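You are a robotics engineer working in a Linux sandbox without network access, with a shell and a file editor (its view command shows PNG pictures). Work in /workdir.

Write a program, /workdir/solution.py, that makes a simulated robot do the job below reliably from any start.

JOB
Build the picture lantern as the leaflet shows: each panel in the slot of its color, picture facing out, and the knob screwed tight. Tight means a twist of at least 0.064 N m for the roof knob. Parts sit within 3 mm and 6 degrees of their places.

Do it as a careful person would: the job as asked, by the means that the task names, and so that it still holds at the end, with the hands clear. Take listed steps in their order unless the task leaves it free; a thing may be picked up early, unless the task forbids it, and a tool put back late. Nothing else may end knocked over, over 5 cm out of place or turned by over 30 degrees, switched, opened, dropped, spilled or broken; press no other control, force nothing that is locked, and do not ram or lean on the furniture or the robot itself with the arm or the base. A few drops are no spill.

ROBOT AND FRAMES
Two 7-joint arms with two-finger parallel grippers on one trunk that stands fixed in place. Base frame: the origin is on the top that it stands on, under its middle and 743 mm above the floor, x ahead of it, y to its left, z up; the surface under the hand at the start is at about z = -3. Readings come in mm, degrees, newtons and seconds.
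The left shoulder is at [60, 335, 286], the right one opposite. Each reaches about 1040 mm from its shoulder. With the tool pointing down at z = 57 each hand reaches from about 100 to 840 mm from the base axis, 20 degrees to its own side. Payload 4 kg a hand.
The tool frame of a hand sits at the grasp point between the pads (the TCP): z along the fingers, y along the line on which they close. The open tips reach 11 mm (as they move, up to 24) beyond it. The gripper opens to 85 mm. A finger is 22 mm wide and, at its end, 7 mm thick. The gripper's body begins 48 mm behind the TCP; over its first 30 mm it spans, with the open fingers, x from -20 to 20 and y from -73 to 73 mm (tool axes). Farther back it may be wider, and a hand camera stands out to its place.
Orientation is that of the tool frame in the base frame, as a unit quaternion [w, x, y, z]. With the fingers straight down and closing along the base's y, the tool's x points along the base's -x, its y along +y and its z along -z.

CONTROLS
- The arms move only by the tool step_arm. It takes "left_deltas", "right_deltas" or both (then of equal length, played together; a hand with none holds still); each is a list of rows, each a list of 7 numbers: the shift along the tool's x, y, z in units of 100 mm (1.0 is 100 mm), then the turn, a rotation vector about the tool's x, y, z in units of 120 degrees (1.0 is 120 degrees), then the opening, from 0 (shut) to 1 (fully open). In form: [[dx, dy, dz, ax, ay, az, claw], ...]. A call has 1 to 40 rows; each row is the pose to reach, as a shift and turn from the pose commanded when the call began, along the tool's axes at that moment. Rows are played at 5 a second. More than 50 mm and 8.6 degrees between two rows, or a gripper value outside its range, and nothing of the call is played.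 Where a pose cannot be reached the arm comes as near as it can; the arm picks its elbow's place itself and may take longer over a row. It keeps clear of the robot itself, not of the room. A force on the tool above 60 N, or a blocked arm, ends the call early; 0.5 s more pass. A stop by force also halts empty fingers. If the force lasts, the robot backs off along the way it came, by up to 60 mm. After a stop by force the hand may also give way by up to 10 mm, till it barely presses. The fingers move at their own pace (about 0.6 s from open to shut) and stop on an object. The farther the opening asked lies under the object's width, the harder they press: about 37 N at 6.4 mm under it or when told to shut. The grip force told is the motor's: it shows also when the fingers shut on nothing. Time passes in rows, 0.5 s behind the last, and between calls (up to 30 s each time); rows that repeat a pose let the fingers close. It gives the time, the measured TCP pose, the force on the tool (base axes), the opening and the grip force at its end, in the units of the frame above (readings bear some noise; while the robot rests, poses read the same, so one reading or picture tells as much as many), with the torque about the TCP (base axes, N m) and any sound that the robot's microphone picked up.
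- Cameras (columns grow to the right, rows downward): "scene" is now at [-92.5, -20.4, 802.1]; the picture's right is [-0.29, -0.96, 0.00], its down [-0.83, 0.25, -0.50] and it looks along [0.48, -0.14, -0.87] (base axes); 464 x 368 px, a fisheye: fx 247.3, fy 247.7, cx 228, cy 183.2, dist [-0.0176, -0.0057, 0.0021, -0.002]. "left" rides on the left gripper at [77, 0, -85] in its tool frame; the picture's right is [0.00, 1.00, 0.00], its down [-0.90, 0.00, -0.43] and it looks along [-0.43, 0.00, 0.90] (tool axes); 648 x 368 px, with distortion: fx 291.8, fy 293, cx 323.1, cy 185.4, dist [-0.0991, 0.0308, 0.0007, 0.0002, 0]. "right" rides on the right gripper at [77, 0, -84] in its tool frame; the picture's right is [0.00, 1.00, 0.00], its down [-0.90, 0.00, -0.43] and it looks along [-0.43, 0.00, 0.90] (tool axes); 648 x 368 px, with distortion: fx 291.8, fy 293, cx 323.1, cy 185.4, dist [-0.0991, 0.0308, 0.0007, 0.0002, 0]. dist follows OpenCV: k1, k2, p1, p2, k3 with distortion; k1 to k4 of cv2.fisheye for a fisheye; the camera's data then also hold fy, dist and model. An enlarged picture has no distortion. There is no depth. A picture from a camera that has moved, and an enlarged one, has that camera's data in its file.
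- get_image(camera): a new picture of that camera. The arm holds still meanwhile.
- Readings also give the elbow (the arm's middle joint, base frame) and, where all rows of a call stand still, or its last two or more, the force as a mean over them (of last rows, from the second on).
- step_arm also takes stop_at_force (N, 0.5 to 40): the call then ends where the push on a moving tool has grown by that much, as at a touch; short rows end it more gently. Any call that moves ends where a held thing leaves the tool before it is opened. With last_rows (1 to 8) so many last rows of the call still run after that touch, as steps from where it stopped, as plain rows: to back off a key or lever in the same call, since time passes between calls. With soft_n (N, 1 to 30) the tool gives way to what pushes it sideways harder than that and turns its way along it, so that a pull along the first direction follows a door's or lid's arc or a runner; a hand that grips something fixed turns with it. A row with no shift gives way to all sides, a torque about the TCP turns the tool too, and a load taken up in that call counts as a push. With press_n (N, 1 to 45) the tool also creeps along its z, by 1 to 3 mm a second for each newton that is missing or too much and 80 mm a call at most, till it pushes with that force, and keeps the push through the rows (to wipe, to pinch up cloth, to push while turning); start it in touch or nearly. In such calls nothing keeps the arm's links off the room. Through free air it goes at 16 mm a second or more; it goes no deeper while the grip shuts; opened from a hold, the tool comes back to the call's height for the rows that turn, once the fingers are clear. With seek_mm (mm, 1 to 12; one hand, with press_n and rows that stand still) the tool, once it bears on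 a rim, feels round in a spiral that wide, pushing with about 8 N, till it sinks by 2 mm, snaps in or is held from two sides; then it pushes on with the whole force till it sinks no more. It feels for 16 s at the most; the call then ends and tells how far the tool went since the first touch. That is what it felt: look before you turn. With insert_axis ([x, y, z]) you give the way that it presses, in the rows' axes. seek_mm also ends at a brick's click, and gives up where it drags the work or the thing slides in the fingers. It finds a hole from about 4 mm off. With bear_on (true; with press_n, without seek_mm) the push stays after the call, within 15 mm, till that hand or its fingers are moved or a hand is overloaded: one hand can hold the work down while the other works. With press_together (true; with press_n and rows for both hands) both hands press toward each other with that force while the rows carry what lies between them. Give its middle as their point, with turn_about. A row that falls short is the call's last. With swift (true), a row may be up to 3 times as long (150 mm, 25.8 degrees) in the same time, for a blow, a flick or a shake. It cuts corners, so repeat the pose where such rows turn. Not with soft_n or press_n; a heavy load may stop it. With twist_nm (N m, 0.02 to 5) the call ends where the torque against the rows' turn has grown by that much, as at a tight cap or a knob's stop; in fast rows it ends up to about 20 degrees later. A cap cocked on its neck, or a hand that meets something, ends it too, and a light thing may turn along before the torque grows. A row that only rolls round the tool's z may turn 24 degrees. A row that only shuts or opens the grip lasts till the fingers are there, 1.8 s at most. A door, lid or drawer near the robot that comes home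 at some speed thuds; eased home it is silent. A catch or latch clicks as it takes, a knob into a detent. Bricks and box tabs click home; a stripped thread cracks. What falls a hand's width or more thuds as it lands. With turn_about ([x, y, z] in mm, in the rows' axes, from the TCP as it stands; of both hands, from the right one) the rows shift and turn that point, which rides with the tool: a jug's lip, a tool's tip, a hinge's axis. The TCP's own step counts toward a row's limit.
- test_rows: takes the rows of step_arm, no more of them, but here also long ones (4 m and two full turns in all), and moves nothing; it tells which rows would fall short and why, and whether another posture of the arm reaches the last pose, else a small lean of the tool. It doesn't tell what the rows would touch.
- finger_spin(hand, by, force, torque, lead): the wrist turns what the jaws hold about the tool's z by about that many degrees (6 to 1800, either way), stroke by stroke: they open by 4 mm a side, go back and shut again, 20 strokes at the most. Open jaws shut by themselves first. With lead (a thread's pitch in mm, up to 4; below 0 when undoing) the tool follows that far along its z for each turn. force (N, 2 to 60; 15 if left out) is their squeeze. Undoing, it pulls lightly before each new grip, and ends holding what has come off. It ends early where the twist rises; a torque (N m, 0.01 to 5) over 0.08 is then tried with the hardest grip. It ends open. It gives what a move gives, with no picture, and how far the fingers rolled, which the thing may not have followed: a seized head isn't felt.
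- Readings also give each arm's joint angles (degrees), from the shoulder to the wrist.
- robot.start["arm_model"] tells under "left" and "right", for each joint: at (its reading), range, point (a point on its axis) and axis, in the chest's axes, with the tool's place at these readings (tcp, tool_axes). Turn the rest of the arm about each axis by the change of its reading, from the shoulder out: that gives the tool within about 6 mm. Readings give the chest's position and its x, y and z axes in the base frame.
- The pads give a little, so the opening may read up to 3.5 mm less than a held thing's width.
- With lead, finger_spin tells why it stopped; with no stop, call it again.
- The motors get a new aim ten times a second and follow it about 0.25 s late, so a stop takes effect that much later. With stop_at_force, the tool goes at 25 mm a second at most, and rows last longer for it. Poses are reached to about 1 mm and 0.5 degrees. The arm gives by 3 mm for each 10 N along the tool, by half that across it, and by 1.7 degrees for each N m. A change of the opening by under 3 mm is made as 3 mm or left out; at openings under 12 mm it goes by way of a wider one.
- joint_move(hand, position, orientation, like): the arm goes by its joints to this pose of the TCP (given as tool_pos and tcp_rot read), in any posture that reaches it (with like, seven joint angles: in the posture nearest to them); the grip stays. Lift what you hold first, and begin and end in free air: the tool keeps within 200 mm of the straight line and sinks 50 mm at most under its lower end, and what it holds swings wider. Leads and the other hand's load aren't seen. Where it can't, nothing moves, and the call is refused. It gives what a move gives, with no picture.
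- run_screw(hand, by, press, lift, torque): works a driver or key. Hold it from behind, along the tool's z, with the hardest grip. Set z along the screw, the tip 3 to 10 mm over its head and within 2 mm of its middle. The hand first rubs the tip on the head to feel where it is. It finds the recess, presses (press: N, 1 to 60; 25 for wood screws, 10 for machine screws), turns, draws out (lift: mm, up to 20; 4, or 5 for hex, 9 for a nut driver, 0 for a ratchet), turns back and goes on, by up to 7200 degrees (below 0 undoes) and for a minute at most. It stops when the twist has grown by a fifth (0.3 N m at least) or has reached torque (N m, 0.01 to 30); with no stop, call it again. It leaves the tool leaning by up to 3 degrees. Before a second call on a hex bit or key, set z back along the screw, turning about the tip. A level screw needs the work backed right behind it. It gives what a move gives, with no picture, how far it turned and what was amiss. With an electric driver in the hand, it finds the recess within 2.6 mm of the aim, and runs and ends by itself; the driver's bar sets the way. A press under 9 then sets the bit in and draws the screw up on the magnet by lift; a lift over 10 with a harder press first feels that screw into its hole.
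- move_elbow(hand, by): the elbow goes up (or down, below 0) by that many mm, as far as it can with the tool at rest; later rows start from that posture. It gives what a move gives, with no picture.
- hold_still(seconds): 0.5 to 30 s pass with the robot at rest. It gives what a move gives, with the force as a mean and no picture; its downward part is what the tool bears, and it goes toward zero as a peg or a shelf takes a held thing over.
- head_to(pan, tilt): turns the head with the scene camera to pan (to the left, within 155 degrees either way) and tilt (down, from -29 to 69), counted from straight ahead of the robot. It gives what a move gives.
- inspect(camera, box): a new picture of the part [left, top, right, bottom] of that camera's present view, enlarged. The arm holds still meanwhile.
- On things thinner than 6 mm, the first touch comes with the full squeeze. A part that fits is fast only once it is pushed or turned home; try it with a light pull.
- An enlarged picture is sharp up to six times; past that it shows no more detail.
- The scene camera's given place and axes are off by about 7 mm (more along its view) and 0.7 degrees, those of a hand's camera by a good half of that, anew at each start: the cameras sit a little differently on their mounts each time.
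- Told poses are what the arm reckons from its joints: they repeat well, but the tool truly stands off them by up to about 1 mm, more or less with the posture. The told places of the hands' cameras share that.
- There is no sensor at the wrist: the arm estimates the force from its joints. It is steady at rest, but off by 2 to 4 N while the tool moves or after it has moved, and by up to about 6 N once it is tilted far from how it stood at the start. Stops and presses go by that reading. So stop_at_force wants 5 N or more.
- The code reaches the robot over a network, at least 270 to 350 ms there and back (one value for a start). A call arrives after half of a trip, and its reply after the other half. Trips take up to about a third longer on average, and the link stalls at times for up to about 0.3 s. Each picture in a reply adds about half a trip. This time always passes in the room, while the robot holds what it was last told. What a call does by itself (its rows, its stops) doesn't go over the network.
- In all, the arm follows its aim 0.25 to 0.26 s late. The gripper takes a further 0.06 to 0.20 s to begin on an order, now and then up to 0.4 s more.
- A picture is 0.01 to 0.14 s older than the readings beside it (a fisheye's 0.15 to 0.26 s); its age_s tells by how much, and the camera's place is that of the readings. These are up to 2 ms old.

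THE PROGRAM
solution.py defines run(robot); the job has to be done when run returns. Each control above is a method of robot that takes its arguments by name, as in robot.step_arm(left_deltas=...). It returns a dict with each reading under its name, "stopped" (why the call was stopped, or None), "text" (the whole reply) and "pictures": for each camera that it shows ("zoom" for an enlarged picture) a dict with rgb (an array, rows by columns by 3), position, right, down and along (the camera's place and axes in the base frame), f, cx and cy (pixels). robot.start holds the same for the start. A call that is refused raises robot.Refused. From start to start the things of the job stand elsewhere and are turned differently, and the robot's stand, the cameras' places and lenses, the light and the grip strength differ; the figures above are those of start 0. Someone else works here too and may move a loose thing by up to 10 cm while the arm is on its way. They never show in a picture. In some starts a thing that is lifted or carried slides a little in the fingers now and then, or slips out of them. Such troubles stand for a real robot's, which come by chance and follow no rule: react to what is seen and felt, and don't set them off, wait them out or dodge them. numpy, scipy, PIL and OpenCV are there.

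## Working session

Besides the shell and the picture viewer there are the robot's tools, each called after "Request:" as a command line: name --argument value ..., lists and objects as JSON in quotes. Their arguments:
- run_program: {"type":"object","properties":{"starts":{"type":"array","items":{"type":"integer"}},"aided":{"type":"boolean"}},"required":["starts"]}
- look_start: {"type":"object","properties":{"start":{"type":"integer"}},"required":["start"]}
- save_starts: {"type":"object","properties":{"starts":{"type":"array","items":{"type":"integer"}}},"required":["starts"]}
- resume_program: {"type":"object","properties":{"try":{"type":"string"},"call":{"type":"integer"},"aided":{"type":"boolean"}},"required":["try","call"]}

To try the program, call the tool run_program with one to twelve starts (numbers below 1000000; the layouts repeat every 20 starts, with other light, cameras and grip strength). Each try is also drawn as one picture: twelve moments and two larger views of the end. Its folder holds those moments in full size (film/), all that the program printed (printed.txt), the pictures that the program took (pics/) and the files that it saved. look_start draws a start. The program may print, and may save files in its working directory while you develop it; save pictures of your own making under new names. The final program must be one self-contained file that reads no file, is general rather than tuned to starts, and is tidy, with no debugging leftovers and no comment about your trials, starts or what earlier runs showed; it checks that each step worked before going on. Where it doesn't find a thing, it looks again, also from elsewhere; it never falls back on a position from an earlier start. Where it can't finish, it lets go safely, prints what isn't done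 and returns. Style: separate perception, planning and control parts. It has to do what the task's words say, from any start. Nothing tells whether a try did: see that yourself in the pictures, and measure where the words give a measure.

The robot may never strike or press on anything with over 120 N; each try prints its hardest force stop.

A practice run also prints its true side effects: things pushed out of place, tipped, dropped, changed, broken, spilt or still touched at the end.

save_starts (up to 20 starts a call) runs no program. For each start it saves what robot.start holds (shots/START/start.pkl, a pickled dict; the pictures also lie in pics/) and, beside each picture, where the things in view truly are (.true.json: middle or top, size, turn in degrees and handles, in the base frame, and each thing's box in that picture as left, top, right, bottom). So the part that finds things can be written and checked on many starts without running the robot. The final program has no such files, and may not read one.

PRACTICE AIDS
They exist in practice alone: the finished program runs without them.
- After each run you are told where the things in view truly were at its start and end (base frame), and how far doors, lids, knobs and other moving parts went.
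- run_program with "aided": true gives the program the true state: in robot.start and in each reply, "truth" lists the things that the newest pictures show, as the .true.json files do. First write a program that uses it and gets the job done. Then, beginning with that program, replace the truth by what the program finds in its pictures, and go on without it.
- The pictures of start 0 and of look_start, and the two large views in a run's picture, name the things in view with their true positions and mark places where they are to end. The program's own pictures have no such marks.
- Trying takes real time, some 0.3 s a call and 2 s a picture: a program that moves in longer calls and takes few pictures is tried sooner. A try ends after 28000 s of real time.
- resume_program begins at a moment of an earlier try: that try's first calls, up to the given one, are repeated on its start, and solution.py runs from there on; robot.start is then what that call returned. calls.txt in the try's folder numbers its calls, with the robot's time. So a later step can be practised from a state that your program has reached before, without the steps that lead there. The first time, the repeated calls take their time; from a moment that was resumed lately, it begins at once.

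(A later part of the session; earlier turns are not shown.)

```bash
cd /workdir && ls -la . src dev runs && wc -l src/*.py dev/*.py && cat src/10_geometry.py src/20_models.py
```

```text
.:
total 56
drwxr-xr-x  8 agent agent  4096 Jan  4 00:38 .
drwxr-xr-x 22 root  root   4096 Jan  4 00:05 ..
drwxr-xr-x  2 agent agent  4096 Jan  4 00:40 dev
drwxr-xr-x  2 agent agent  4096 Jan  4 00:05 pics
drwxr-xr-x  8 agent agent  4096 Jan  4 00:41 runs
drwxr-xr-x 22 agent agent  4096 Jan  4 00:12 shots
-rw-r--r--  1 agent agent 23475 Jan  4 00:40 solution.py
drwxr-xr-x  2 agent agent  4096 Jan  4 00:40 src
drwxr-xr-x  3 agent agent  4096 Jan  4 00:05 start0

dev:
total 11392
drwxr-xr-x 2 agent agent    4096 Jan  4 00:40 .
drwxr-xr-x 8 agent agent    4096 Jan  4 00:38 ..
-rw-r--r-- 1 agent agent    5257 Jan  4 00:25 base.py
-rw-r--r-- 1 agent agent    3694 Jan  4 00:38 dims.py
-rw-r--r-- 1 agent agent    1340 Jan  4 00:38 dv.py
-rw-r--r-- 1 agent agent 2639859 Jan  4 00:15 m0.png
-rw-r--r-- 1 agent agent 2729778 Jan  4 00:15 m1.png
-rw-r--r-- 1 agent agent     704 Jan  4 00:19 mont.py
-rw-r--r-- 1 agent agent    3594 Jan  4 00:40 survey.py
-rw-r--r-- 1 agent agent     801 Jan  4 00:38 tri.py
-rw-r--r-- 1 agent agent 3769189 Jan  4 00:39 v.png
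-rw-r--r-- 1 agent agent 2481602 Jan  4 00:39 v2.png

runs:
total 32
drwxr-xr-x 8 agent agent 4096 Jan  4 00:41 .
drwxr-xr-x 8 agent agent 4096 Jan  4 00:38 ..
drwxr-xr-x 4 agent agent 4096 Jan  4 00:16 002_start0
drwxr-xr-x 4 agent agent 4096 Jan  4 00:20 003_start0
drwxr-xr-x 4 agent agent 4096 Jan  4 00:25 004_start2
drwxr-xr-x 4 agent agent 4096 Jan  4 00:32 005_start2
drwxr-xr-x 4 agent agent 4096 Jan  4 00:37 006_start9
drwxr-xr-x 4 agent agent 4096 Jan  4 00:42 007_start2

src:
total 32
drwxr-xr-x 2 agent agent 4096 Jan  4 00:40 .
drwxr-xr-x 8 agent agent 4096 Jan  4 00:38 ..
-rw-r--r-- 1 agent agent 6663 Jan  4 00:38 10_geometry.py
-rw-r--r-- 1 agent agent 2723 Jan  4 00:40 20_models.py
-rw-r--r-- 1 agent agent 6775 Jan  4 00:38 30_fit.py
-rw-r--r-- 1 agent agent 3720 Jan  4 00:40 60_reach.py
  182 src/10_geometry.py
   48 src/20_models.py
  143 src/30_fit.py
   74 src/60_reach.py
   87 dev/base.py
   53 dev/dims.py
   20 dev/dv.py
   13 dev/mont.py
   61 dev/survey.py
   17 dev/tri.py
  698 total
"""Builds the picture lantern: tea light, four panels, roof and knob, in the leaflet's order.

Lengths are in mm and angles in degrees. A pose is a 4 x 4 matrix in the robot's base frame.
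The file has six parts: geometry, models, perception, planning, control and the job itself.
"""
import itertools
from dataclasses import dataclass
from functools import lru_cache

import cv2
import numpy as np
from scipy.optimize import least_squares
from scipy.spatial import ConvexHull
from scipy.spatial.transform import Rotation

# ======================================================================================
# Geometry
# ======================================================================================

UP = np.array([0.0, 0.0, 1.0])
norm = np.linalg.norm
inv = np.linalg.inv


def shift(x=0.0, y=0.0, z=0.0):
    pose = np.eye(4)
    pose[:3, 3] = x, y, z
    return pose


def turn(x=0.0, y=0.0, z=0.0):
    """The turn by a rotation vector."""
    pose = np.eye(4)
    pose[:3, :3] = cv2.Rodrigues(np.radians([x, y, z]))[0]
    return pose


def turn_vector(pose):
    return Rotation.from_matrix(pose[:3, :3]).as_rotvec(degrees=True)


def apply(pose, points):
    return np.asarray(points, float) @ pose[:3, :3].T + pose[:3, 3]


def placed(pose, position):
    """The same orientation at another position."""
    return shift(*(position - pose[:3, 3])) @ pose


def nudge(step):
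    """The pose of a small step: three shifts, then three turns."""
    return shift(*step[:3]) @ turn(*step[3:])


def step_between(a, b):
    """The step from pose a to pose b in the axes of a."""
    relative = inv(a) @ b
    return np.r_[relative[:3, 3], turn_vector(relative)]


def gap(a, b):
    """Distance and angle between two poses."""
    step = step_between(a, b)
    return norm(step[:3]), norm(step[3:])


def unit(vector):
    return vector / (norm(vector, axis=-1, keepdims=True) + 1e-12)


def angle(a, b):
    return np.degrees(np.arctan2(norm(np.cross(a, b)), np.dot(a, b)))


def swing(a, b):
    """The shortest turn that takes direction a to direction b."""
    return turn(*unit(np.cross(a, b)) * angle(a, b))


def heading(vector):
    return np.degrees(np.arctan2(vector[1], vector[0]))


def wrap(degrees):
    return (degrees + 180) % 360 - 180


class Solid:
    """A convex body: its face planes, and its edges with the normals of the faces beside them."""

    def __init__(self, corners):
        self.corners = np.asarray(corners, float)
        hull = ConvexHull(self.corners)
        self.planes = np.unique(hull.equations.round(5) + 0.0, axis=0)
        self.edges = []
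        for face, neighbours in enumerate(hull.neighbors):
            for opposite, other in enumerate(neighbours):
                normals = hull.equations[[face, other], :3]
                if face < other and normals[0] @ normals[1] < 0.99999:
                    ends = self.corners[np.delete(hull.simplices[face], opposite)]
                    self.edges.append((*ends, *normals))

    def distance(self, points):
        """Signed distance of points; it errs on the low side beside edges."""
        return (points @ self.planes[:, :3].T + self.planes[:, 3]).max(axis=1)

    def hides(self, points, eye, margin):
        """Whether the body, grown by the margin, cuts the lines from the points to the eye."""
        start = points @ self.planes[:, :3].T + self.planes[:, 3] - margin
        end = self.planes[:, :3] @ eye + self.planes[:, 3] - margin
        crossing = start / (start - end + 1e-12)
        enters = np.where(start > 0, crossing, 0).max(axis=1)
        leaves = np.where(end > 0, crossing, 1).min(axis=1)
        return (enters < leaves) & ~((start > 0) & (end > 0)).any(axis=1)


def box(xs, ys, zs, pose=np.eye(4)):
    return Solid(apply(pose, list(itertools.product(xs, ys, zs))))


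def ring(radius, z, sides):
    angles = 2 * np.pi * (np.arange(sides) + 0.5) / sides
    return np.c_[radius * np.cos(angles), radius * np.sin(angles), np.full(sides, z)]


def lathe(profile, sides):
    """A body of regular polygons, from (corner radius, height) pairs."""
    return Solid(np.vstack([ring(radius, z, sides) for radius, z in profile]))


def square(profile):
    """A body of squares, from (half width, height) pairs."""
    return lathe([(half * np.sqrt(2), z) for half, z in profile], 4)


def rounded_plate(half_x, half_y, radius, zs):
    corner = np.vstack([ring(radius / np.cos(np.pi / 32), z, 32) @ turn(z=180 / 32)[:3, :3] for z in zs])
    middles = itertools.product((radius - half_x, half_x - radius), (radius - half_y, half_y - radius), [0])
    return Solid(np.vstack([corner + middle for middle in middles]).round(6))


def outline(corners, normal):
    """Edges drawn round a patch or an opening in a face."""
    return [(a, b, normal, normal) for a, b in zip(corners, np.roll(corners, -1, axis=0))]


def rectangle(xs, ys, pose):
    corners = [(xs[i], ys[j], 0) for i, j in ((0, 0), (1, 0), (1, 1), (0, 1))]
    return outline(apply(pose, corners), pose[:3, 2])


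class Shape:
    """Convex bodies and drawn outlines, with points spread along all their edges."""

    def __init__(self, solids, outlines=(), spacing=1.5):
        self.solids = solids
        corners = np.vstack([solid.corners for solid in solids])
        self.corners = corners[ConvexHull(corners).vertices]
        self.middle = (corners.min(axis=0) + corners.max(axis=0)) / 2
        self.radius = norm(corners - self.middle, axis=1).max()
        a, b, first, second = np.array([e for s in solids for e in s.edges] + list(outlines)).swapaxes(0, 1)
        counts = np.maximum(1, np.round(norm(b - a, axis=1) / spacing)).astype(int)
        edge = np.repeat(np.arange(len(a)), counts)
        along = np.concatenate([(np.arange(n) + 0.5) / n for n in counts])
        self.points = a[edge] + (b - a)[edge] * along[:, None]
        self.tangents = unit(b - a)[edge]
        self.normals = np.stack([first[edge], second[edge]])
        bend = (first * second).sum(axis=1)[edge]
        self.crisp = (bend < np.cos(np.radians(35))) | (bend > 0.999995)

    def distance(self, points):
        return np.min([solid.distance(points) for solid in self.solids], axis=0)

    def hides(self, points, eye, margin):
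        return np.any([solid.hides(points, eye, margin) for solid in self.solids], axis=0)

    def visible(self, eye):
        """Indices of the points on the creases, outlines and silhouettes that the eye sees."""
        facing = (self.normals * (eye - self.points)).sum(axis=2) > 0
        shown = np.flatnonzero((facing[0] != facing[1]) | (facing[0] & self.crisp))
        return shown[~self.hides(self.points[shown], eye, -0.05)]


# ======================================================================================
# Models: the kit and the robot
# ======================================================================================
# Every part has its origin in the middle of its foot and z up. A panel's picture faces its +x.
# The board carries the base; in their common frame x points from the base to the racks.

BASE_TOP = 18.0
SIDES = [turn(z=90 * k) for k in range(4)]
BASE = Shape(
    [rounded_plate(47, 47, 6.4, (0, BASE_TOP))] + [box((40.6, 47.4), (-18, 18), (11, 18.3), side) for side in SIDES],
    outline(ring(18.6, BASE_TOP, 64), UP)
    + [edge for side in SIDES for edge in rectangle((33.85, 38.2), (-33.2, 33.2), side @ shift(z=BASE_TOP))])
JIG = Shape([box((47.5, 52.5), (-28, 28), (0, 6), side) for side in SIDES], spacing=4)
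RACK = Shape([box((-7, 7), (-38, 38), (0, 12))], rectangle((-2.7, 2.7), (-33.7, 33.7), shift(z=12)))
RACKS = [shift(120, y) for y in (-210, -105, 105, 210)]
BOARD = Shape([box((-70, 170), (-270, 270), (-8, 0))], spacing=8)
PANEL = Shape([box((-2, 2), (-33, 33), (0, 80))],
              [edge for side in SIDES[::2] for edge in rectangle((-75, -20), (-28, 28), side @ shift(2) @ turn(y=90))])
LIGHT = Shape([lathe([(17, 0), (18, 1), (18, 18), (17, 19)], 48),
               lathe([(2.6, 19), (4.6, 24), (2.9, 31.2), (0.6, 37)], 16)])
ROOF = Shape([square([(29.5, 0), (33.5, 6), (33.5, 8)]), square([(46, 8), (46, 11), (14, 29)]),
              square([(13, 29), (13, 45)]), lathe([(3.9, 45), (3.9, 51.5), (2.5, 53)], 16)])
KNOB = Shape([lathe([(13, 0), (13, 12), (11.5, 18), (5.5, 23), (0.3, 24)], 12)],
             outline(ring(4.3, 0, 16), -UP), spacing=0.8)

DOWN = turn(y=180)
HANDS = {"left": 1, "right": -1}


def finger_reach(opening):
    """How far the finger tips stand out beyond the TCP."""
    return float(np.interp(opening, [12, 25, 35, 47, 64, 75, 85], [24.6, 24.3, 23.5, 22.0, 18.3, 15.2, 11.5]))


@lru_cache(maxsize=None)
def gripper(opening):
    """The hand in its tool frame, at an opening in whole mm."""
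    half, tip = opening / 2, finger_reach(opening)
    solids = [box((-20, 20), (-40, 40), (-85, -48)), box((-54, 96), (-24, 24), (-135, -74)),
              lathe([(46, -150), (46, -78)], 8)]
    for side in SIDES[::2]:
        links = [(x, y, z) for x in (-20, 20) for y, z in ((half + 1, tip - 40), (half + 24, tip - 40),
                                                             (half + 31, tip - 50), (5, -80), (66, -80), (66, -62))]
        solids += [box((-11, 11), (half, half + 7.5), (tip - 40, tip), side),
                   box((-8, 8), (half + 7, half + 15), (tip - 42, tip - 7), side), Solid(apply(side, links))]
    return Shape(solids, spacing=4)
```

```bash
cd /workdir && cat src/30_fit.py src/60_reach.py
```

```text
# ======================================================================================
# Perception: fitting the models to pictures
# ======================================================================================

OPPONENT = np.array([[0.33, 0.34, 0.33], [0.9, -0.9, 0.0], [0.45, 0.45, -0.9]], np.float32)
EDGE_CONTRAST = 2.5


class View:
    """An enlarged, undistorted picture and the pose of its camera."""

    def __init__(self, picture, correction=np.eye(4)):
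        self.rgb = np.asarray(picture["rgb"], np.float32)
        self.focal = picture["f"]
        self.centre = np.array([picture["cx"], picture["cy"]], float)
        self.told = camera_pose(picture)
        self.pose = self.told @ correction
        self.tones = cv2.GaussianBlur(self.rgb, (0, 0), 0.7) @ OPPONENT.T

    @property
    def eye(self):
        return self.pose[:3, 3]

    def project(self, points):
        local = (points - self.eye) @ self.pose[:3, :3]
        return self.centre + self.focal * local[..., :2] / np.maximum(local[..., 2:], 1.0)

    def ray(self, pixel):
        return unit(self.pose[:3, :3] @ np.r_[(pixel - self.centre) / self.focal, 1])

    def scale(self, point):
        """Pixels per mm at a point."""
        return self.focal / max((point - self.eye) @ self.pose[:3, 2], 1.0)

    def contains(self, pixels, border=3):
        return ((pixels > border) & (pixels < np.array(self.rgb.shape[1::-1]) - 1 - border)).all(axis=-1)


def camera_pose(picture):
    pose = shift(*picture["position"])
    pose[:3, :3] = Rotation.from_matrix(np.c_[picture["right"], picture["down"], picture["along"]]).as_matrix()
    return pose


def sample(image, pixels):
    flat = pixels.reshape(len(pixels), -1, 2).astype(np.float32)
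    values = cv2.remap(image, flat, None, cv2.INTER_LINEAR, borderMode=cv2.BORDER_REPLICATE)
    return values.reshape(pixels.shape[:-1] + image.shape[2:])


def unhidden(points, eye, others, margin=1.0):
    """Whether the eye sees each point past the other (shape, pose) bodies."""
    seen = np.ones(len(points), bool)
    for shape, pose in others:
        towards, middle = unit(points - eye), apply(pose, shape.middle) - eye
        near = seen & (norm(np.cross(towards, middle), axis=1) < shape.radius + 2 * margin)
        if near.any():
            back = inv(pose)
            local = apply(back, points[near] - 2.5 * margin * towards[near])
            seen[near] = ~shape.hides(local, apply(back, eye), margin)
    return seen


def seen_edges(shape, pose, view, others, most=400):
    """The shape's edge points in view: model points, their pixels and their normals in the picture."""
    index = shape.visible(apply(inv(pose), view.eye))
    index = index[view.contains(view.project(apply(pose, shape.points[index])))]
    index = index[:: len(index) // most + 1]
    index = index[unhidden(apply(pose, shape.points[index]), view.eye, others)]
    points = shape.points[index]
    pixels = view.project(apply(pose, points))
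    along = unit(view.project(apply(pose, points + 0.1 * shape.tangents[index])) - pixels)
    return points, pixels, along[:, ::-1] * [1, -1]


class EdgeMatches:
    """For each edge point of a model, the strongest picture edges that cross its normal."""

    def __init__(self, view, points, pixels, normals, reach):
        self.view, self.points, self.pixels, self.normals = view, points, pixels, normals
        across = np.arange(-int(reach) - 3, int(reach) + 4)
        line = pixels[:, None] + across[None, :, None] * normals[:, None]
        tangents = (normals[:, ::-1] * [-1, 1])[:, None]
        profile = np.mean([sample(view.tones, line + k * tangents) for k in (-3, -1.5, 0, 1.5, 3)], axis=0)
        slope = norm(profile[:, 2:] - profile[:, :-2], axis=2) / 2
        before, peak, after = slope[:, :-2], slope[:, 1:-1], slope[:, 2:]
        offsets = across[2:-2] + (after - before) / np.maximum(4 * peak - 2 * before - 2 * after, 1e-6)
        peak = np.where((peak > before) & (peak >= after), peak, 0)
        best = np.argsort(-peak, axis=1)[:, :4]
        self.offsets = np.take_along_axis(offsets, best, axis=1).clip(-99, 99)
        contrast = np.take_along_axis(peak, best, axis=1)
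        self.clarity = contrast**2 / (contrast**2 + EDGE_CONTRAST**2)
        self.weights = self.clarity * (0.4 + np.sqrt(np.minimum(contrast, 25) / 25))

    def travel(self, pose):
        """How far the points lie along their normals at this pose."""
        return ((self.view.project(apply(pose, self.points)) - self.pixels) * self.normals).sum(axis=1)

    def equations(self, pose, blur):
        """Normal equations for the step that draws the points to the picture edges near them."""
        now = self.travel(pose)
        misses = self.offsets - now[:, None]
        pull = self.weights * np.exp(-0.5 * (misses / blur) ** 2)
        pull /= pull.sum(axis=1, keepdims=True) + 0.25
        slopes = np.stack([(self.travel(pose @ nudge(step)) - now) / 0.01 for step in 0.01 * np.eye(6)], axis=1)
        trust = 0.1 / blur**2
        return trust * slopes.T @ (slopes * pull.sum(axis=1)[:, None]), trust * slopes.T @ (pull * misses).sum(axis=1)

    def support(self, pose, blur):
        misses = self.offsets - self.travel(pose)[:, None]
        return (self.clarity * np.exp(-0.5 * (misses / blur) ** 4)).max(axis=1)


@dataclass
class Fit:
    pose: np.ndarray
    support: float  # the share of the model's edges that the pictures show


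def fit_edges(shape, start, views, others=(), reach=3.0, doubt=(5, 5, 5, 10, 10, 10), slack=0.0):
    """Draws the model from the start pose onto the pictures' edges that lie within reach.

    doubt: how far the start may be off along and about its axes; slack: how far the views may disagree.
    """
    pose, stiffness = start, np.diag(1 / np.square(doubt))
    scales = [view.scale(apply(start, shape.middle)) for view in views]
    for spread in (*np.geomspace(reach / 2, 0.2, 4), 0.0):
        stage = []
        for view, scale in zip(views, scales):
            edges = seen_edges(shape, pose, view, others)
            blur = max(0.7, max(spread, slack) * scale)
            if len(edges[0]) >= 8:
                stage.append((EdgeMatches(view, *edges, 2.5 * blur + 1), blur, max(1.3, (0.22 + slack) * scale)))
        if not stage:
            return Fit(start, 0.0)
        for _ in range(4):
            systems = [matches.equations(pose, blur) for matches, blur, _ in stage]
            matrix = stiffness + sum(system[0] for system in systems)
            vector = stiffness @ step_between(pose, start) + sum(system[1] for system in systems)
            pose = pose @ nudge(np.linalg.solve(matrix, vector))
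    return Fit(pose, float(np.concatenate([matches.support(pose, width) for matches, _, width in stage]).mean()))


# ======================================================================================
# Planning
# ======================================================================================

def lean(tool):
    """The tool's angle from pointing straight down."""
    return angle(tool[:3, 2], -UP)


class ArmModel:
    """Closed-form kinematics of an arm that keeps its elbow up."""

    def __init__(self, start, side):
        model = start["arm_model"][side]
        joints = np.array(model["point"])
        self.mirror = HANDS[side]
        self.shoulder = joints[1] + start["chest position"]
        self.upper, self.fore = norm(joints[3] - joints[1]), norm(joints[5] - joints[3])
        self.hand = norm(model["tcp"] - joints[5])

    def wrist(self, tool):
        return tool[:3, 3] - self.hand * tool[:3, 2]

    def posture(self, tool):
        """The elbow's place and the seven joint angles."""
        reach = self.wrist(tool) - self.shoulder
        span = np.clip(norm(reach), self.upper - self.fore + 1, self.upper + self.fore - 1)
        bend = np.degrees(np.arccos((span**2 - self.upper**2 - self.fore**2) / (2 * self.upper * self.fore)))
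        rise = np.degrees(np.arccos((span**2 + self.upper**2 - self.fore**2) / (2 * self.upper * span)))
        bearing, pitch = heading(reach), angle(reach, UP) - rise
        upper = turn(z=bearing) @ turn(y=pitch)
        hand = (upper @ turn(y=bend)).T @ placed(tool, np.zeros(3))
        swivel = wrap(2 * heading(hand[:3, 2])) / 2
        flex = angle(hand[:3, 2], UP) * np.sign(hand[0, 2])
        roll = heading((turn(y=-flex) @ turn(z=-swivel) @ hand)[:3, 0])
        angles = np.array([-self.mirror * bearing, pitch, 0, bend, self.mirror * swivel, flex, self.mirror * roll])
        return self.shoulder + self.upper * upper[:3, 2], angles

    def strain(self, tool):
        """A cost that grows towards the joints' limits and is infinite out of reach."""
        _, (_, _, _, bend, swivel, flex, roll) = self.posture(tool)
        twist = wrap(swivel + roll)
        roll = twist - swivel * min(1, abs(flex) / 30)
        room = np.array([(143.5 - bend) / 6, (bend - 18) / 25, (112 - abs(flex)) / 20,
                         (168 - max(abs(roll), abs(twist))) / 50])
        return np.inf if room.min() < 0 else (np.maximum(0, 1 - room) ** 2).sum() + 0.1 * (twist / 180) ** 2

    def axis(self, tool):
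        """Points along the arm, from the shoulder to the gripper."""
        joints = [self.shoulder, self.posture(tool)[0], self.wrist(tool), apply(tool, [0, 0, -130])]
        return np.vstack([np.linspace(a, b, 9) for a, b in zip(joints, joints[1:])])

    def arc(self, start, end, count):
        """Poses from start to end; the wrist swings round the shoulder and rolls the way that it is free to."""
        def describe(tool):
            reach = self.wrist(tool) - self.shoulder
            tilt = swing(-UP, tool[:3, 2])
            roll = wrap(heading((tilt.T @ tool)[:3, 0]) - heading(reach))
            return [norm(reach[:2]), heading(reach), tool[2, 3], roll, *turn_vector(tilt)]

        poses = []
        for radius, bearing, height, roll, *tilt in np.linspace(describe(start), describe(end), count):
            tool = turn(*tilt) @ turn(z=bearing + roll + 180) @ DOWN
            x, y, _ = self.shoulder + radius * turn(z=bearing)[:3, 0] + self.hand * tool[:3, 2]
            poses.append(shift(x, y, height) @ tool)
        return poses


def looking_at(point, azimuth, elevation, distance, mount):
    """The tool pose whose camera, on the given mount, looks at a point from that side."""
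    camera = shift(*point) @ turn(z=azimuth - 90) @ turn(x=90 + elevation) @ shift(z=-distance)
    return camera @ inv(mount)
```

```bash
cd /workdir && cat dev/dv.py dev/survey.py dev/dims.py dev/mont.py
```

```text
import glob,json,os,pickle,sys,time
for _f in sorted(glob.glob('/workdir/src/*.py')): exec(compile(open(_f).read(),_f,'exec'))
np.set_printoptions(precision=2,suppress=True,linewidth=200)
def loadview(f,corr=np.eye(4)):
    p=json.load(open(f.replace('.png','.json'))); p['rgb']=cv2.imread(f)[:,:,::-1]; return View(p,corr)
def draw(view,items,others=(),z=2,gain=1.0):
    im=cv2.resize(np.clip(view.rgb[:,:,::-1]*gain,0,255).astype(np.uint8),None,fx=z,fy=z,interpolation=cv2.INTER_CUBIC)
    cols=[(255,0,255),(255,255,0),(0,255,0),(0,0,255),(255,0,0),(0,255,255),(255,255,255)]
    for k,(shape,pose) in enumerate(items):
        _,px,_=seen_edges(shape,pose,view,others,most=2000)
        for p in (px+0.5)*z-0.5: cv2.circle(im,(int(round(p[0]*16)),int(round(p[1]*16))),8,cols[k%7],-1,cv2.LINE_AA,4)
    return im
def grid(ims,cols,out='/workdir/dev/v.png'):
    H=max(i.shape[0] for i in ims); W=max(i.shape[1] for i in ims); rows=(len(ims)+cols-1)//cols
    M=np.zeros((rows*H,cols*W,3),np.uint8)
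    for k,i in enumerate(ims): M[k//cols*H:k//cols*H+i.shape[0],k%cols*W:k%cols*W+i.shape[1]]=i
    cv2.imwrite(out,M)
def label(im,t):
    cv2.putText(im,t,(3,13),0,0.42,(0,0,0),3); cv2.putText(im,t,(3,13),0,0.42,(255,255,255),1); return im
def ps(p): return f"{p[:3,3].round(2)} yaw {heading(p[:3,0]):.2f} tilt {angle(p[:3,2],UP):.2f}"
import pickle
def tool_of(o,h):
    w,x,y,z=o[h+'_tcp_rot']; T=shift(*o[h+'_tool_pos']); T[:3,:3]=Rotation.from_quat([x,y,z,w]).as_matrix(); return T
def run(robot):
    st=robot.start; T={t['name']:t for t in st['truth']}; log=[]
    mounts={h:inv(tool_of(st,h))@camera_pose(st['pictures'][h]) for h in HANDS}; aim={h:tool_of(st,h) for h in HANDS}
    arms={h:ArmModel(st,h) for h in HANDS}; cam={'scene':None}
    def go(h,tgt):
        d,a=gap(aim[h],tgt); n=int(max(d/30,a/6))+3
        while True:
            ps=arms[h].arc(aim[h],tgt,n)
            g=np.array([gap(a,b) for a,b in zip(ps,ps[1:])]).max(0)
            if g[0]<48 and g[1]<8.2: break
            n+=3
        ps=ps[1:]
        while ps:
            ch,ps=ps[:18],ps[18:]
            o=robot.step_arm(**{h+'_deltas':[[float(x) for x in step_between(aim[h],p)/([100]*3+[120]*3)]+[1.0] for p in ch]}); aim[h]=ch[-1]
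        e=gap(tool_of(o,h),tgt)
        print(h,tgt[:3,3].round(),'err',np.round(e,1),'strain',round(arms[h].strain(tgt),2),arms[h].posture(tgt)[1].round(),o[h+'_joint angles'],o['stopped'])
        if e[0]>2 or e[1]>1: aim[h]=tool_of(o,h)
    def look(c,P,r,tag):
        k=st['pictures'][c]; H,W=k['rgb'].shape[:2]
        pose=cam['scene'] if c=='scene' else aim[c]@mounts[c]
        if P is None: box=[0,0,W,H]
        else:
            l=apply(inv(pose),P); 
            if l[2]<30: return
            x=l[:2]/l[2]; q=norm(x)+1e-9
            d=np.arctan(q)/q if c=='scene' else 1-0.1*q*q+0.03*q**4
            u,v=np.array([k['cx'],k['cy']])+k['f']*x*d
            if not(10<u<W-10 and 10<v<H-10): return
            asp=1 if c=='scene' else 648/372
            hh=max(W/12/asp,r*k['f']/l[2]*(d if c=='scene' else 1)); box=[int(max(0,u-hh*asp)),int(max(0,v-hh)),int(min(W,u+hh*asp)),int(min(H,v+hh))]
        o=robot.inspect(camera=c,box=box); log.append(dict(cam=c,tag=tag,pic=o['pictures']['zoom'],truth=o['truth'],box=box,tools={h:aim[h] for h in HANDS}))
        for t in o['truth']: T[t['name']]=t
        if len(log)==1: print(o.keys())
    for h,s in HANDS.items():
        go(h,placed(aim[h],np.r_[aim[h][:2,3],max(330,aim[h][2,3])])); go(h,shift(360,s*450,330)@turn(z=180)@DOWN)
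    robot.head_to(pan=0,tilt=66); o=robot.get_image(camera='scene'); cam['scene']=camera_pose(o['pictures']['scene'])
    for t in o['truth']: T[t['name']]=t
    look('scene',[250,0,0],520,'wide')
    for y in (230,-230): look('scene',[230,y,0],270,'tile')
    B=np.array(T['lantern base']['centre'])+[0,0,9]
    look('scene',B,100,'lantern base')
    loose=['battery tea light','lantern roof','roof knob']
    for n in loose:
        if n in T: look('scene',T[n]['centre'],100,n)
    for h,s in HANDS.items():
        az=heading(B-arms[h].shoulder)
        for r in (-s*100,0,s*100):
            go(h,shift(*B)@shift(z=150)@turn(z=az+180+r)@DOWN); look(h,B,72,'cal')
        go(h,looking_at(B,az,100,260,mounts[h])); look(h,B,72,'cal')
        go(h,looking_at(B,s*45,42,380,mounts[h])); look(h,B,62,'cal'); look(h,None,0,'wide')
        for n in loose+['tulip panel','sun panel','leaf panel','snowflake panel']:
            if n in T: look(h,T[n]['centre'],65 if n[-4:] in('roof','anel') else 40,n)
    if abs(B[0]-282)<1:
        go('right',shift(360,-450,330)@turn(z=180)@DOWN); go('left',shift(380,200,150)@turn(z=180)@DOWN)
        go('right',looking_at([380,200,260],-90,0,400,mounts['right'])); look('right',None,0,'grip')
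        go('left',shift(380,200,150)@turn(z=90)@DOWN); look('right',None,0,'grip')
    pickle.dump(dict(log=log,mounts=mounts,start={k:v for k,v in st.items()}),open('survey.pkl','wb'))
from dv import *
def base(half=47,sl=33.3,s0=33.8,s1=38.2,rr=18.3,ml=18,m0=40.5,m1=47.2,cr=7,mh=0.2):
    sol=[rounded_plate(half,half,cr,(0,18))]; out=outline(ring(rr,18,64),UP)
    for k in range(4):
        T=turn(z=90*k); out+=rectangle((s0,s1),(-sl,sl),T@shift(z=18)); sol.append(box((m0,m1),(-ml,ml),(11,18+mh),T))
    return Shape(sol,out)
def panel(w=33,h=80,t=2,fw=5,ft=5,fb=17):
    return Shape([box((-w,w),(-t,t),(0,h))],rectangle((fw-w,w-fw),(fb,h-ft),shift(y=-t)@turn(x=90))+rectangle((fw-w,w-fw),(fb,h-ft),turn(z=180)@shift(y=-t)@turn(x=90)))
def roof(e=46,z0=8,z1=11,pz=29,ph=14,b=13,bz=45,pl=33.6,pc=3,pcz=4,sr=3.8,sz=53):
    return Shape([square([(pl-pc,0),(pl,pcz),(pl,z0)]),square([(e,z0),(e,z1),(ph,pz)]),square([(b,pz),(b,bz)]),lathe([(sr,bz),(sr,sz-1.5),(sr-1.5,sz)],16)])
def light(r=18,h=19,c=1,fr=4.6,fz=25,f0=2.6,f2=3.0,fz2=31):
    return Shape([lathe([(r-c,0),(r,c),(r,h-c),(r-c,h)],48),lathe([(f0,h),(fr,fz),(f2,fz2),(0.6,37)],16)])
def knob(r=13,h=13,r1=11.2,z1=18.5,r2=6.5,z2=22.6,hr=4.3):
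    return Shape([lathe([(r,0),(r,h),(r1,z1),(r2,z2),(0.3,24)],12)],outline(ring(hr,0,16),-UP),spacing=0.8)
def tune(make,pars,obs,free,name):
    poses=[fit_edges(make(**pars),p,[v],reach=r).pose for v,p,r in obs]
    def score(pp,upd=False):
        sh=make(**pp); s=0
        for i,(v,_,_) in enumerate(obs):
            f=fit_edges(sh,poses[i],[v],reach=0.8)
            if upd: poses[i]=f.pose; print('   ',ps(f.pose),round(f.support,2))
            m=EdgeMatches(v,*seen_edges(sh,f.pose,v,(),3000),8); sc=v.scale(f.pose[:3,3])
            for b in (0.6,0.5*sc): s+=(m.clarity*np.exp(-0.5*(m.offsets/b)**2)).max(1).mean()
        return s
    best=score(pars,True)
    for st in (1,0.5,0.25,0.1):
        for k in free:
            for d in (st,-st):
                while True:
                    q=dict(pars); q[k]=round(q[k]+d,2); s=score(q) if q[k]>0 else 0
                    if s>best: best,pars=s,q
                    else: break
    print(name,pars); score(pars,True)
    return [draw(v,[(make(**pars),p)],z=1.5) for (v,_,_),p in zip(obs,poses)]
import inspect
def dflt(f): return {k:v.default for k,v in inspect.signature(f).parameters.items()}
if __name__=='__main__':
    r3='/workdir/runs/003_start0/pics/'; r5='/workdir/runs/005_start2/pics/'; r2='/workdir/runs/002_start0/pics/'
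    def at(v,px,d,R,local): 
        P=v.eye+v.ray(np.array(px,float))*d; return placed(R,P-R[:3,:3]@np.array(local,float))
    ims=[]
    a=loadview(r3+'019_zoom.png'); b=loadview(r3+'021_zoom.png')
    ims+=tune(base,dflt(base),[(a,at(a,(305.5,179),202,turn(z=-1),(0,0,18)),2),(b,at(b,(300,178),212,turn(z=-1),(0,0,18)),2)],'sl s0 s1 rr ml m0 m1 cr mh'.split(),'base')
    a=loadview(r3+'026_zoom.png')
    ims+=tune(panel,dflt(panel),[(a,at(a,(298,292),250,turn(y=3)@turn(z=-91),(0,0,80)),2)],'t fw ft fb'.split(),'panel')
    a=loadview(r5+'153_zoom.png'); b=loadview(r5+'142_zoom.png'); c=loadview(r2+'014_zoom.png')
    ims+=tune(roof,dflt(roof),[(a,at(a,(318,282),238,turn(x=70),(0,0,53)),3),(b,at(b,(326,206),176,turn(z=18),(0,0,53)),3),(c,at(c,(295,275),205,turn(y=-11)@turn(z=-164),(0,0,53)),3)],'z0 z1 pz ph b bz pl pc pcz sr'.split(),'roof')
    grid(ims,2); ims=[]
    a=loadview(r5+'017_zoom.png'); b=loadview(r5+'019_zoom.png')
    ims+=tune(light,dflt(light),[(a,at(a,(319,321),250,turn(x=-70),(0,0,37)),2),(b,at(b,(320,108),240,turn(x=-70),(0,0,0)),2)],'h c fr fz f0 f2 fz2'.split(),'light')
    a=loadview(r5+'186_zoom.png'); b=loadview(r5+'189_zoom.png')
    ims+=tune(knob,dflt(knob),[(a,at(a,(318,330),243,turn(x=70),(0,0,24)),2),(b,at(b,(317,139),240,turn(x=70),(0,0,0)),2)],'h r1 z1 r2 z2 hr'.split(),'knob')
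    grid(ims,2,'/workdir/dev/v2.png')
import sys,cv2,numpy as np,os
def mont(files,out,cols=2,scale=1.0):
    ims=[cv2.imread(f) for f in files]
    ims=[cv2.resize(i,None,fx=scale,fy=scale,interpolation=cv2.INTER_CUBIC if scale>=1 else cv2.INTER_AREA) for i in ims]
    H=max(i.shape[0] for i in ims); W=max(i.shape[1] for i in ims)
    rows=(len(ims)+cols-1)//cols
    M=np.zeros((rows*H,cols*W,3),np.uint8)
    for k,(i,f) in enumerate(zip(ims,files)):
        cv2.putText(i,os.path.basename(f),(3,14),0,0.45,(0,0,255),1)
        M[k//cols*H:k//cols*H+i.shape[0],k%cols*W:k%cols*W+i.shape[1]]=i
    cv2.imwrite(out,M); print(M.shape)
if __name__=='__main__':
    mont(sys.argv[3:],'/workdir/dev/v.png',int(sys.argv[1]),float(sys.argv[2]))
```

```bash
cd /workdir && cat runs/007_start2/printed.txt | head -60; ls runs/007_start2/pics | head -100; python -c "
import pickle
d=pickle.load(open('runs/007_start2/survey.pkl','rb'))
for i,l in enumerate(d['log']): print(i,l['cam'],l['tag'],l['box'],l['pic']['rgb'].shape,round(l['pic']['f']))
for t in d['start']['truth']: print(t)
print(d['start'].keys())
print(d['start']['text'])
"
```

```text
left [403. 221. 337.] err [0.1 0.1] strain 0.0 [ 18.   8.   0.  93.   0.  80. -18.] [-36.4, 18.9, -72.3, 92.0, 18.2, 82.5, 142.5] None
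left [360. 450. 330.] err [0.3 0.3] strain 0.75 [ -21.    2.    0.  100.    0.   78. -159.] [-50.8, 3.4, -30.2, 99.2, 1.6, 77.8, 20.1] None
right [ 501. -212.  330.] err [0.3 0.1] strain 0.0 [ 16.  21.   0.  77.  -0.  83. -16.] [-16.7, 28.5, -53.2, 76.1, 22.5, 86.2, 145.5] None
right [ 360. -450.  330.] err [0.7 0.3] strain 0.76 [ -21.    2.    0.  100.   -0.   78. -159.] [-36.3, 2.7, -14.8, 99.7, 0.6, 77.6, 21.2] None
dict_keys(['stopped', 'text', '1.13 times; it has an f, cx and cy of its own', 'truth', 'pictures'])
left [282.  28. 175.] err [0.8 0.4] strain 0.02 [ 54.  19.   0. 110.   0.  51. -80.] [9.3, 34.4, -65.9, 109.6, 36.2, 60.6, 63.2] None
left [282.  28. 175.] err [0.7 0.2] strain inf [  54.   19.    0.  110.    0.   51. -180.] [25.6, 23.0, -37.3, 110.2, 17.4, 52.4, -17.9] None
left [282.  28. 175.] err [0.5 0.3] strain 0.02 [ 54.  19.   0. 110.  -0.  51.  80.] [43.1, 19.0, -13.3, 111.1, 5.4, 50.3, -105.5] None
left [247.  75. 168.] err [14.2 15.8] strain inf [ 53.   2.   0. 154.   2. -11. 178.] [-19.0, 18.8, -86.1, 144.8, 84.1, 23.0, -100.2] None
left [408. 155. 231.] err [0.6 0.4] strain 0.1 [ 12.  24.   0.  95. -20.  74. 130.] [-30.9, 47.8, -79.0, 94.7, 24.8, 75.3, -94.8] None
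right [282.  28. 175.] err [0.9 0.3] strain 0.02 [ 58.  24.   0. 102.   0.  54. -80.] [22.4, 34.4, -54.1, 101.7, 31.5, 60.5, 70.6] None
right [282.  28. 175.] err [0.7 0.1] strain inf [ 58.  24.   0. 102.  -0.  54. 180.] [38.1, 26.6, -28.1, 102.0, 14.7, 55.1, -13.9] None
right [282.  28. 175.] err [0.8 0.2] strain 0.02 [ 58.  24.   0. 102.  -0.  54.  80.] [55.9, 23.5, -2.8, 103.0, 1.2, 53.4, -100.9] None
right [251. -23. 166.] err [3.2 2.7] strain inf [  58.    7.    0.  147.   -0.  -10. -180.] [-4.6, 32.5, -85.7, 145.2, 102.3, 39.3, -105.1] None
right [407. -98. 231.] err [1.4 0.2] strain 0.05 [ 20.  26.   0.  93. -21.  73. 124.] [-22.3, 49.7, -79.5, 91.8, 27.3, 75.0, -102.7] None
right [ 360. -450.  330.] err [2.1 0.2] strain 0.76 [ -21.    2.    0.  100.   -0.   78. -159.] [-78.2, 46.8, -113.5, 98.4, 42.8, 100.8, -34.5] None
left [380. 200. 150.] err [0.6 0.2] strain 0.7 [ 23.  18.   0. 118.   0.  44. 157.] [-28.5, 45.4, -81.2, 117.1, 50.9, 65.3, -76.3] None
right [379. -90. 294.] err [1.9 0.1] strain 0.26 [ -6.  19.   0. 125. -70.  73. 143.] [-57.9, 56.7, -88.5, 123.7, -8.6, 28.1, -98.1] None
left [380. 200. 150.] err [0.5 0.4] strain 0.04 [  23.   18.    0.  118.    0.   44. -113.] [-27.9, 62.6, -98.2, 117.3, 62.3, 84.1, 0.0] None
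000_left.json
000_left.png
000_right.json
000_right.png
000_scene.json
000_scene.png
011_scene.json
011_scene.png
012_zoom.json
012_zoom.png
013_zoom.json
013_zoom.png
014_zoom.json
014_zoom.png
015_zoom.json
015_zoom.png
016_zoom.json
016_zoom.png
017_zoom.json
017_zoom.png
018_zoom.json
018_zoom.png
022_zoom.json
022_zoom.png
025_zoom.json
025_zoom.png
028_zoom.json
028_zoom.png
032_zoom.json
032_zoom.png
035_zoom.json
035_zoom.png
036_zoom.json
036_zoom.png
037_zoom.json
037_zoom.png
038_zoom.json
038_zoom.png
039_zoom.json
039_zoom.png
040_zoom.json
040_zoom.png
041_zoom.json
041_zoom.png
042_zoom.json
042_zoom.png
046_zoom.json
046_zoom.png
049_zoom.json
049_zoom.png
052_zoom.json
052_zoom.png
056_zoom.json
056_zoom.png
060_zoom.json
060_zoom.png
061_zoom.json
061_zoom.png
062_zoom.json
062_zoom.png
063_zoom.json
063_zoom.png
064_zoom.json
064_zoom.png
065_zoom.json
065_zoom.png
066_zoom.json
066_zoom.png
074_zoom.json
074_zoom.png
076_zoom.json
076_zoom.png
0 scene wide [79, 36, 376, 333] (464, 464, 3) 280
1 scene tile [87, 114, 239, 265] (464, 464, 3) 641
2 scene tile [216, 114, 368, 266] (464, 464, 3) 641
3 scene lantern base [181, 135, 258, 212] (464, 464, 3) 1455
4 scene battery tea light [146, 146, 224, 223] (464, 464, 3) 1396
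5 scene lantern roof [216, 142, 293, 219] (464, 464, 3) 1445
6 scene roof knob [254, 127, 332, 204] (464, 464, 3) 1317
7 left cal [173, 62, 472, 233] (372, 648, 3) 606
8 left cal [173, 62, 472, 233] (372, 648, 3) 606
9 left cal [173, 62, 472, 233] (372, 648, 3) 606
10 left cal [172, 101, 456, 264] (372, 648, 3) 645
11 left cal [240, 137, 406, 233] (372, 648, 3) 1124
12 left wide [0, 0, 648, 368] (372, 648, 3) 269
13 left battery tea light [166, 122, 285, 190] (372, 648, 3) 1523
14 left lantern roof [289, 193, 435, 276] (372, 648, 3) 1270
15 left roof knob [389, 213, 497, 275] (372, 648, 3) 1646
16 left tulip panel [356, 134, 544, 242] (372, 648, 3) 945
17 left leaf panel [190, 5, 457, 158] (372, 648, 3) 668
18 left snowflake panel [406, 174, 569, 268] (372, 648, 3) 1057
19 right cal [175, 64, 473, 235] (372, 648, 3) 609
20 right cal [175, 64, 473, 235] (372, 648, 3) 609
21 right cal [175, 64, 473, 235] (372, 648, 3) 609
22 right cal [184, 105, 466, 267] (372, 648, 3) 651
23 right cal [240, 137, 406, 233] (372, 648, 3) 1124
24 right wide [0, 0, 648, 368] (372, 648, 3) 269
25 right battery tea light [236, 202, 344, 264] (372, 648, 3) 1724
26 right lantern roof [315, 97, 516, 212] (372, 648, 3) 898
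27 right tulip panel [168, 6, 434, 158] (372, 648, 3) 668
28 right sun panel [91, 186, 248, 275] (372, 648, 3) 1103
29 right leaf panel [108, 145, 289, 249] (372, 648, 3) 981
30 right grip [0, 0, 648, 368] (372, 648, 3) 269
31 right grip [0, 0, 648, 368] (372, 648, 3) 269
{'name': 'tulip panel', 'centre': [406.0, -70.0, 47.0], 'size': [66.0, 4.0, 80.0], 'yaw': -87.0, 'tilt': 3, 'foot_top_z': [7.0, 87.0]}
{'name': 'sun panel', 'centre': [389.0, 244.0, 47.0], 'size': [66.0, 4.0, 80.0], 'yaw': -87.0, 'tilt': 3, 'foot_top_z': [7.0, 87.0]}
{'name': 'leaf panel', 'centre': [394.0, 139.0, 47.0], 'size': [66.0, 4.0, 80.0], 'yaw': -87.0, 'tilt': 3, 'foot_top_z': [7.0, 87.0]}
{'name': 'snowflake panel', 'centre': [412.0, -175.0, 47.0], 'size': [66.0, 4.0, 80.0], 'yaw': -87.0, 'tilt': 3, 'foot_top_z': [7.0, 87.0]}
{'name': 'battery tea light', 'centre': [238.0, 146.0, 26.0], 'size': [36.0, 36.0, 37.0], 'yaw': -141.0, 'tilt': 0, 'foot_top_z': [7.0, 44.0]}
{'name': 'lantern roof', 'centre': [251.0, -90.0, 34.0], 'size': [92.0, 92.0, 53.0], 'yaw': 17.0, 'tilt': 0, 'foot_top_z': [7.0, 60.0]}
{'name': 'roof knob', 'centre': [317.0, -238.0, 19.0], 'size': [26.0, 26.0, 24.0], 'yaw': 171.0, 'tilt': 0, 'foot_top_z': [7.0, 31.0]}
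{'name': 'folded yellow t-shirt', 'centre': [503.0, -402.0, 38.0], 'size': [189.0, 229.0, 21.0], 'yaw': -86.0, 'tilt': 0, 'foot_top_z': [28.0, 49.0]}
{'name': 'folded yellow t-shirt', 'centre': [514.0, -409.0, 17.0], 'size': [189.0, 229.0, 21.0], 'yaw': -88.0, 'tilt': 0, 'foot_top_z': [5.0, 30.0]}
{'name': 'shirts board', 'centre': [502.0, -405.0, 3.0], 'size': [230.0, 270.0, 8.0], 'yaw': -87.0, 'tilt': 0, 'foot_top_z': [-1.0, 7.0]}
{'name': 'lantern leaflet', 'centre': [618.0, 126.0, 132.0], 'size': [420.0, 193.0, 265.0], 'yaw': -90.0, 'tilt': 0, 'foot_top_z': [-1.0, 265.0]}
{'name': 'lantern board', 'centre': [332.0, 31.0, 9.0], 'size': [540.0, 240.0, 20.0], 'yaw': -87.0, 'tilt': 0, 'foot_top_z': [-1.0, 19.0]}
{'name': 'lantern base', 'centre': [282.0, 28.0, 16.0], 'size': [94.0, 94.0, 18.0], 'yaw': -87.0, 'tilt': 0, 'foot_top_z': [7.0, 25.0]}
{'name': 'yellow t-shirt', 'centre': [437.0, 474.0, 33.0], 'corners': [[442.0, 566.0, 22.0], [348.0, 432.0, 6.0], [455.0, 378.0, 11.0], [548.0, 515.0, 5.0]], 'top_z': 111.0, 'own_corners': [[447.0, 409.0, 1.0], [440.0, 457.0, 1.0], [534.0, 514.0, 0.0], [367.0, 416.0, 0.0]], 'lies_open': 0.19, 'neck': [446.0, 553.0, 1.0]}
dict_keys(['stopped', 'text', 'time_s', 'left_tool_pos', 'left_tcp_rot', 'left_force', 'left_moment', 'left_gripper_width', 'left_grip_force', 'left_joint angles', 'left_elbow', 'right_tool_pos', 'right_tcp_rot', 'right_force', 'right_moment', 'right_gripper_width', 'right_grip_force', 'right_joint angles', 'right_elbow', 'chest position', 'chest axes', 'head pan, tilt', 'truth', 'pictures', 'arm_model'])
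time_s: 0.0
left_tool_pos: [402.8, 221.0, 337.3]
left_tcp_rot: [0.0, -0.001, 1.0, 0.001]
left_force: [0.0, -0.2, 0.0]
left_moment: [0.03, 0.01, -0.01]
left_gripper_width: 85.2
left_grip_force: 0.1
left_joint angles: [-36.4, 18.9, -72.3, 92.0, 18.2, 82.5, 142.5]
left_elbow: [159.0, 415.1, 686.1]
right_tool_pos: [500.9, -211.5, 278.4]
right_tcp_rot: [0.0, 0.001, 1.0, 0.0]
right_force: [0.5, -0.2, -0.2]
right_moment: [0.04, 0.07, 0.06]
right_gripper_width: 85.2
right_grip_force: 0.1
right_joint angles: [-17.2, 30.4, -52.3, 83.6, 24.1, 77.9, 143.6]
right_elbow: [257.0, -399.0, 650.9]
chest position: [-0.1, -0.1, 285.7]
chest axes: [[1.0, 0.0001, 0.0], [-0.0001, 1.0, 0.0], [0.0, 0.0, 1.0]]
head pan, tilt: [19.9, 68.8]
```

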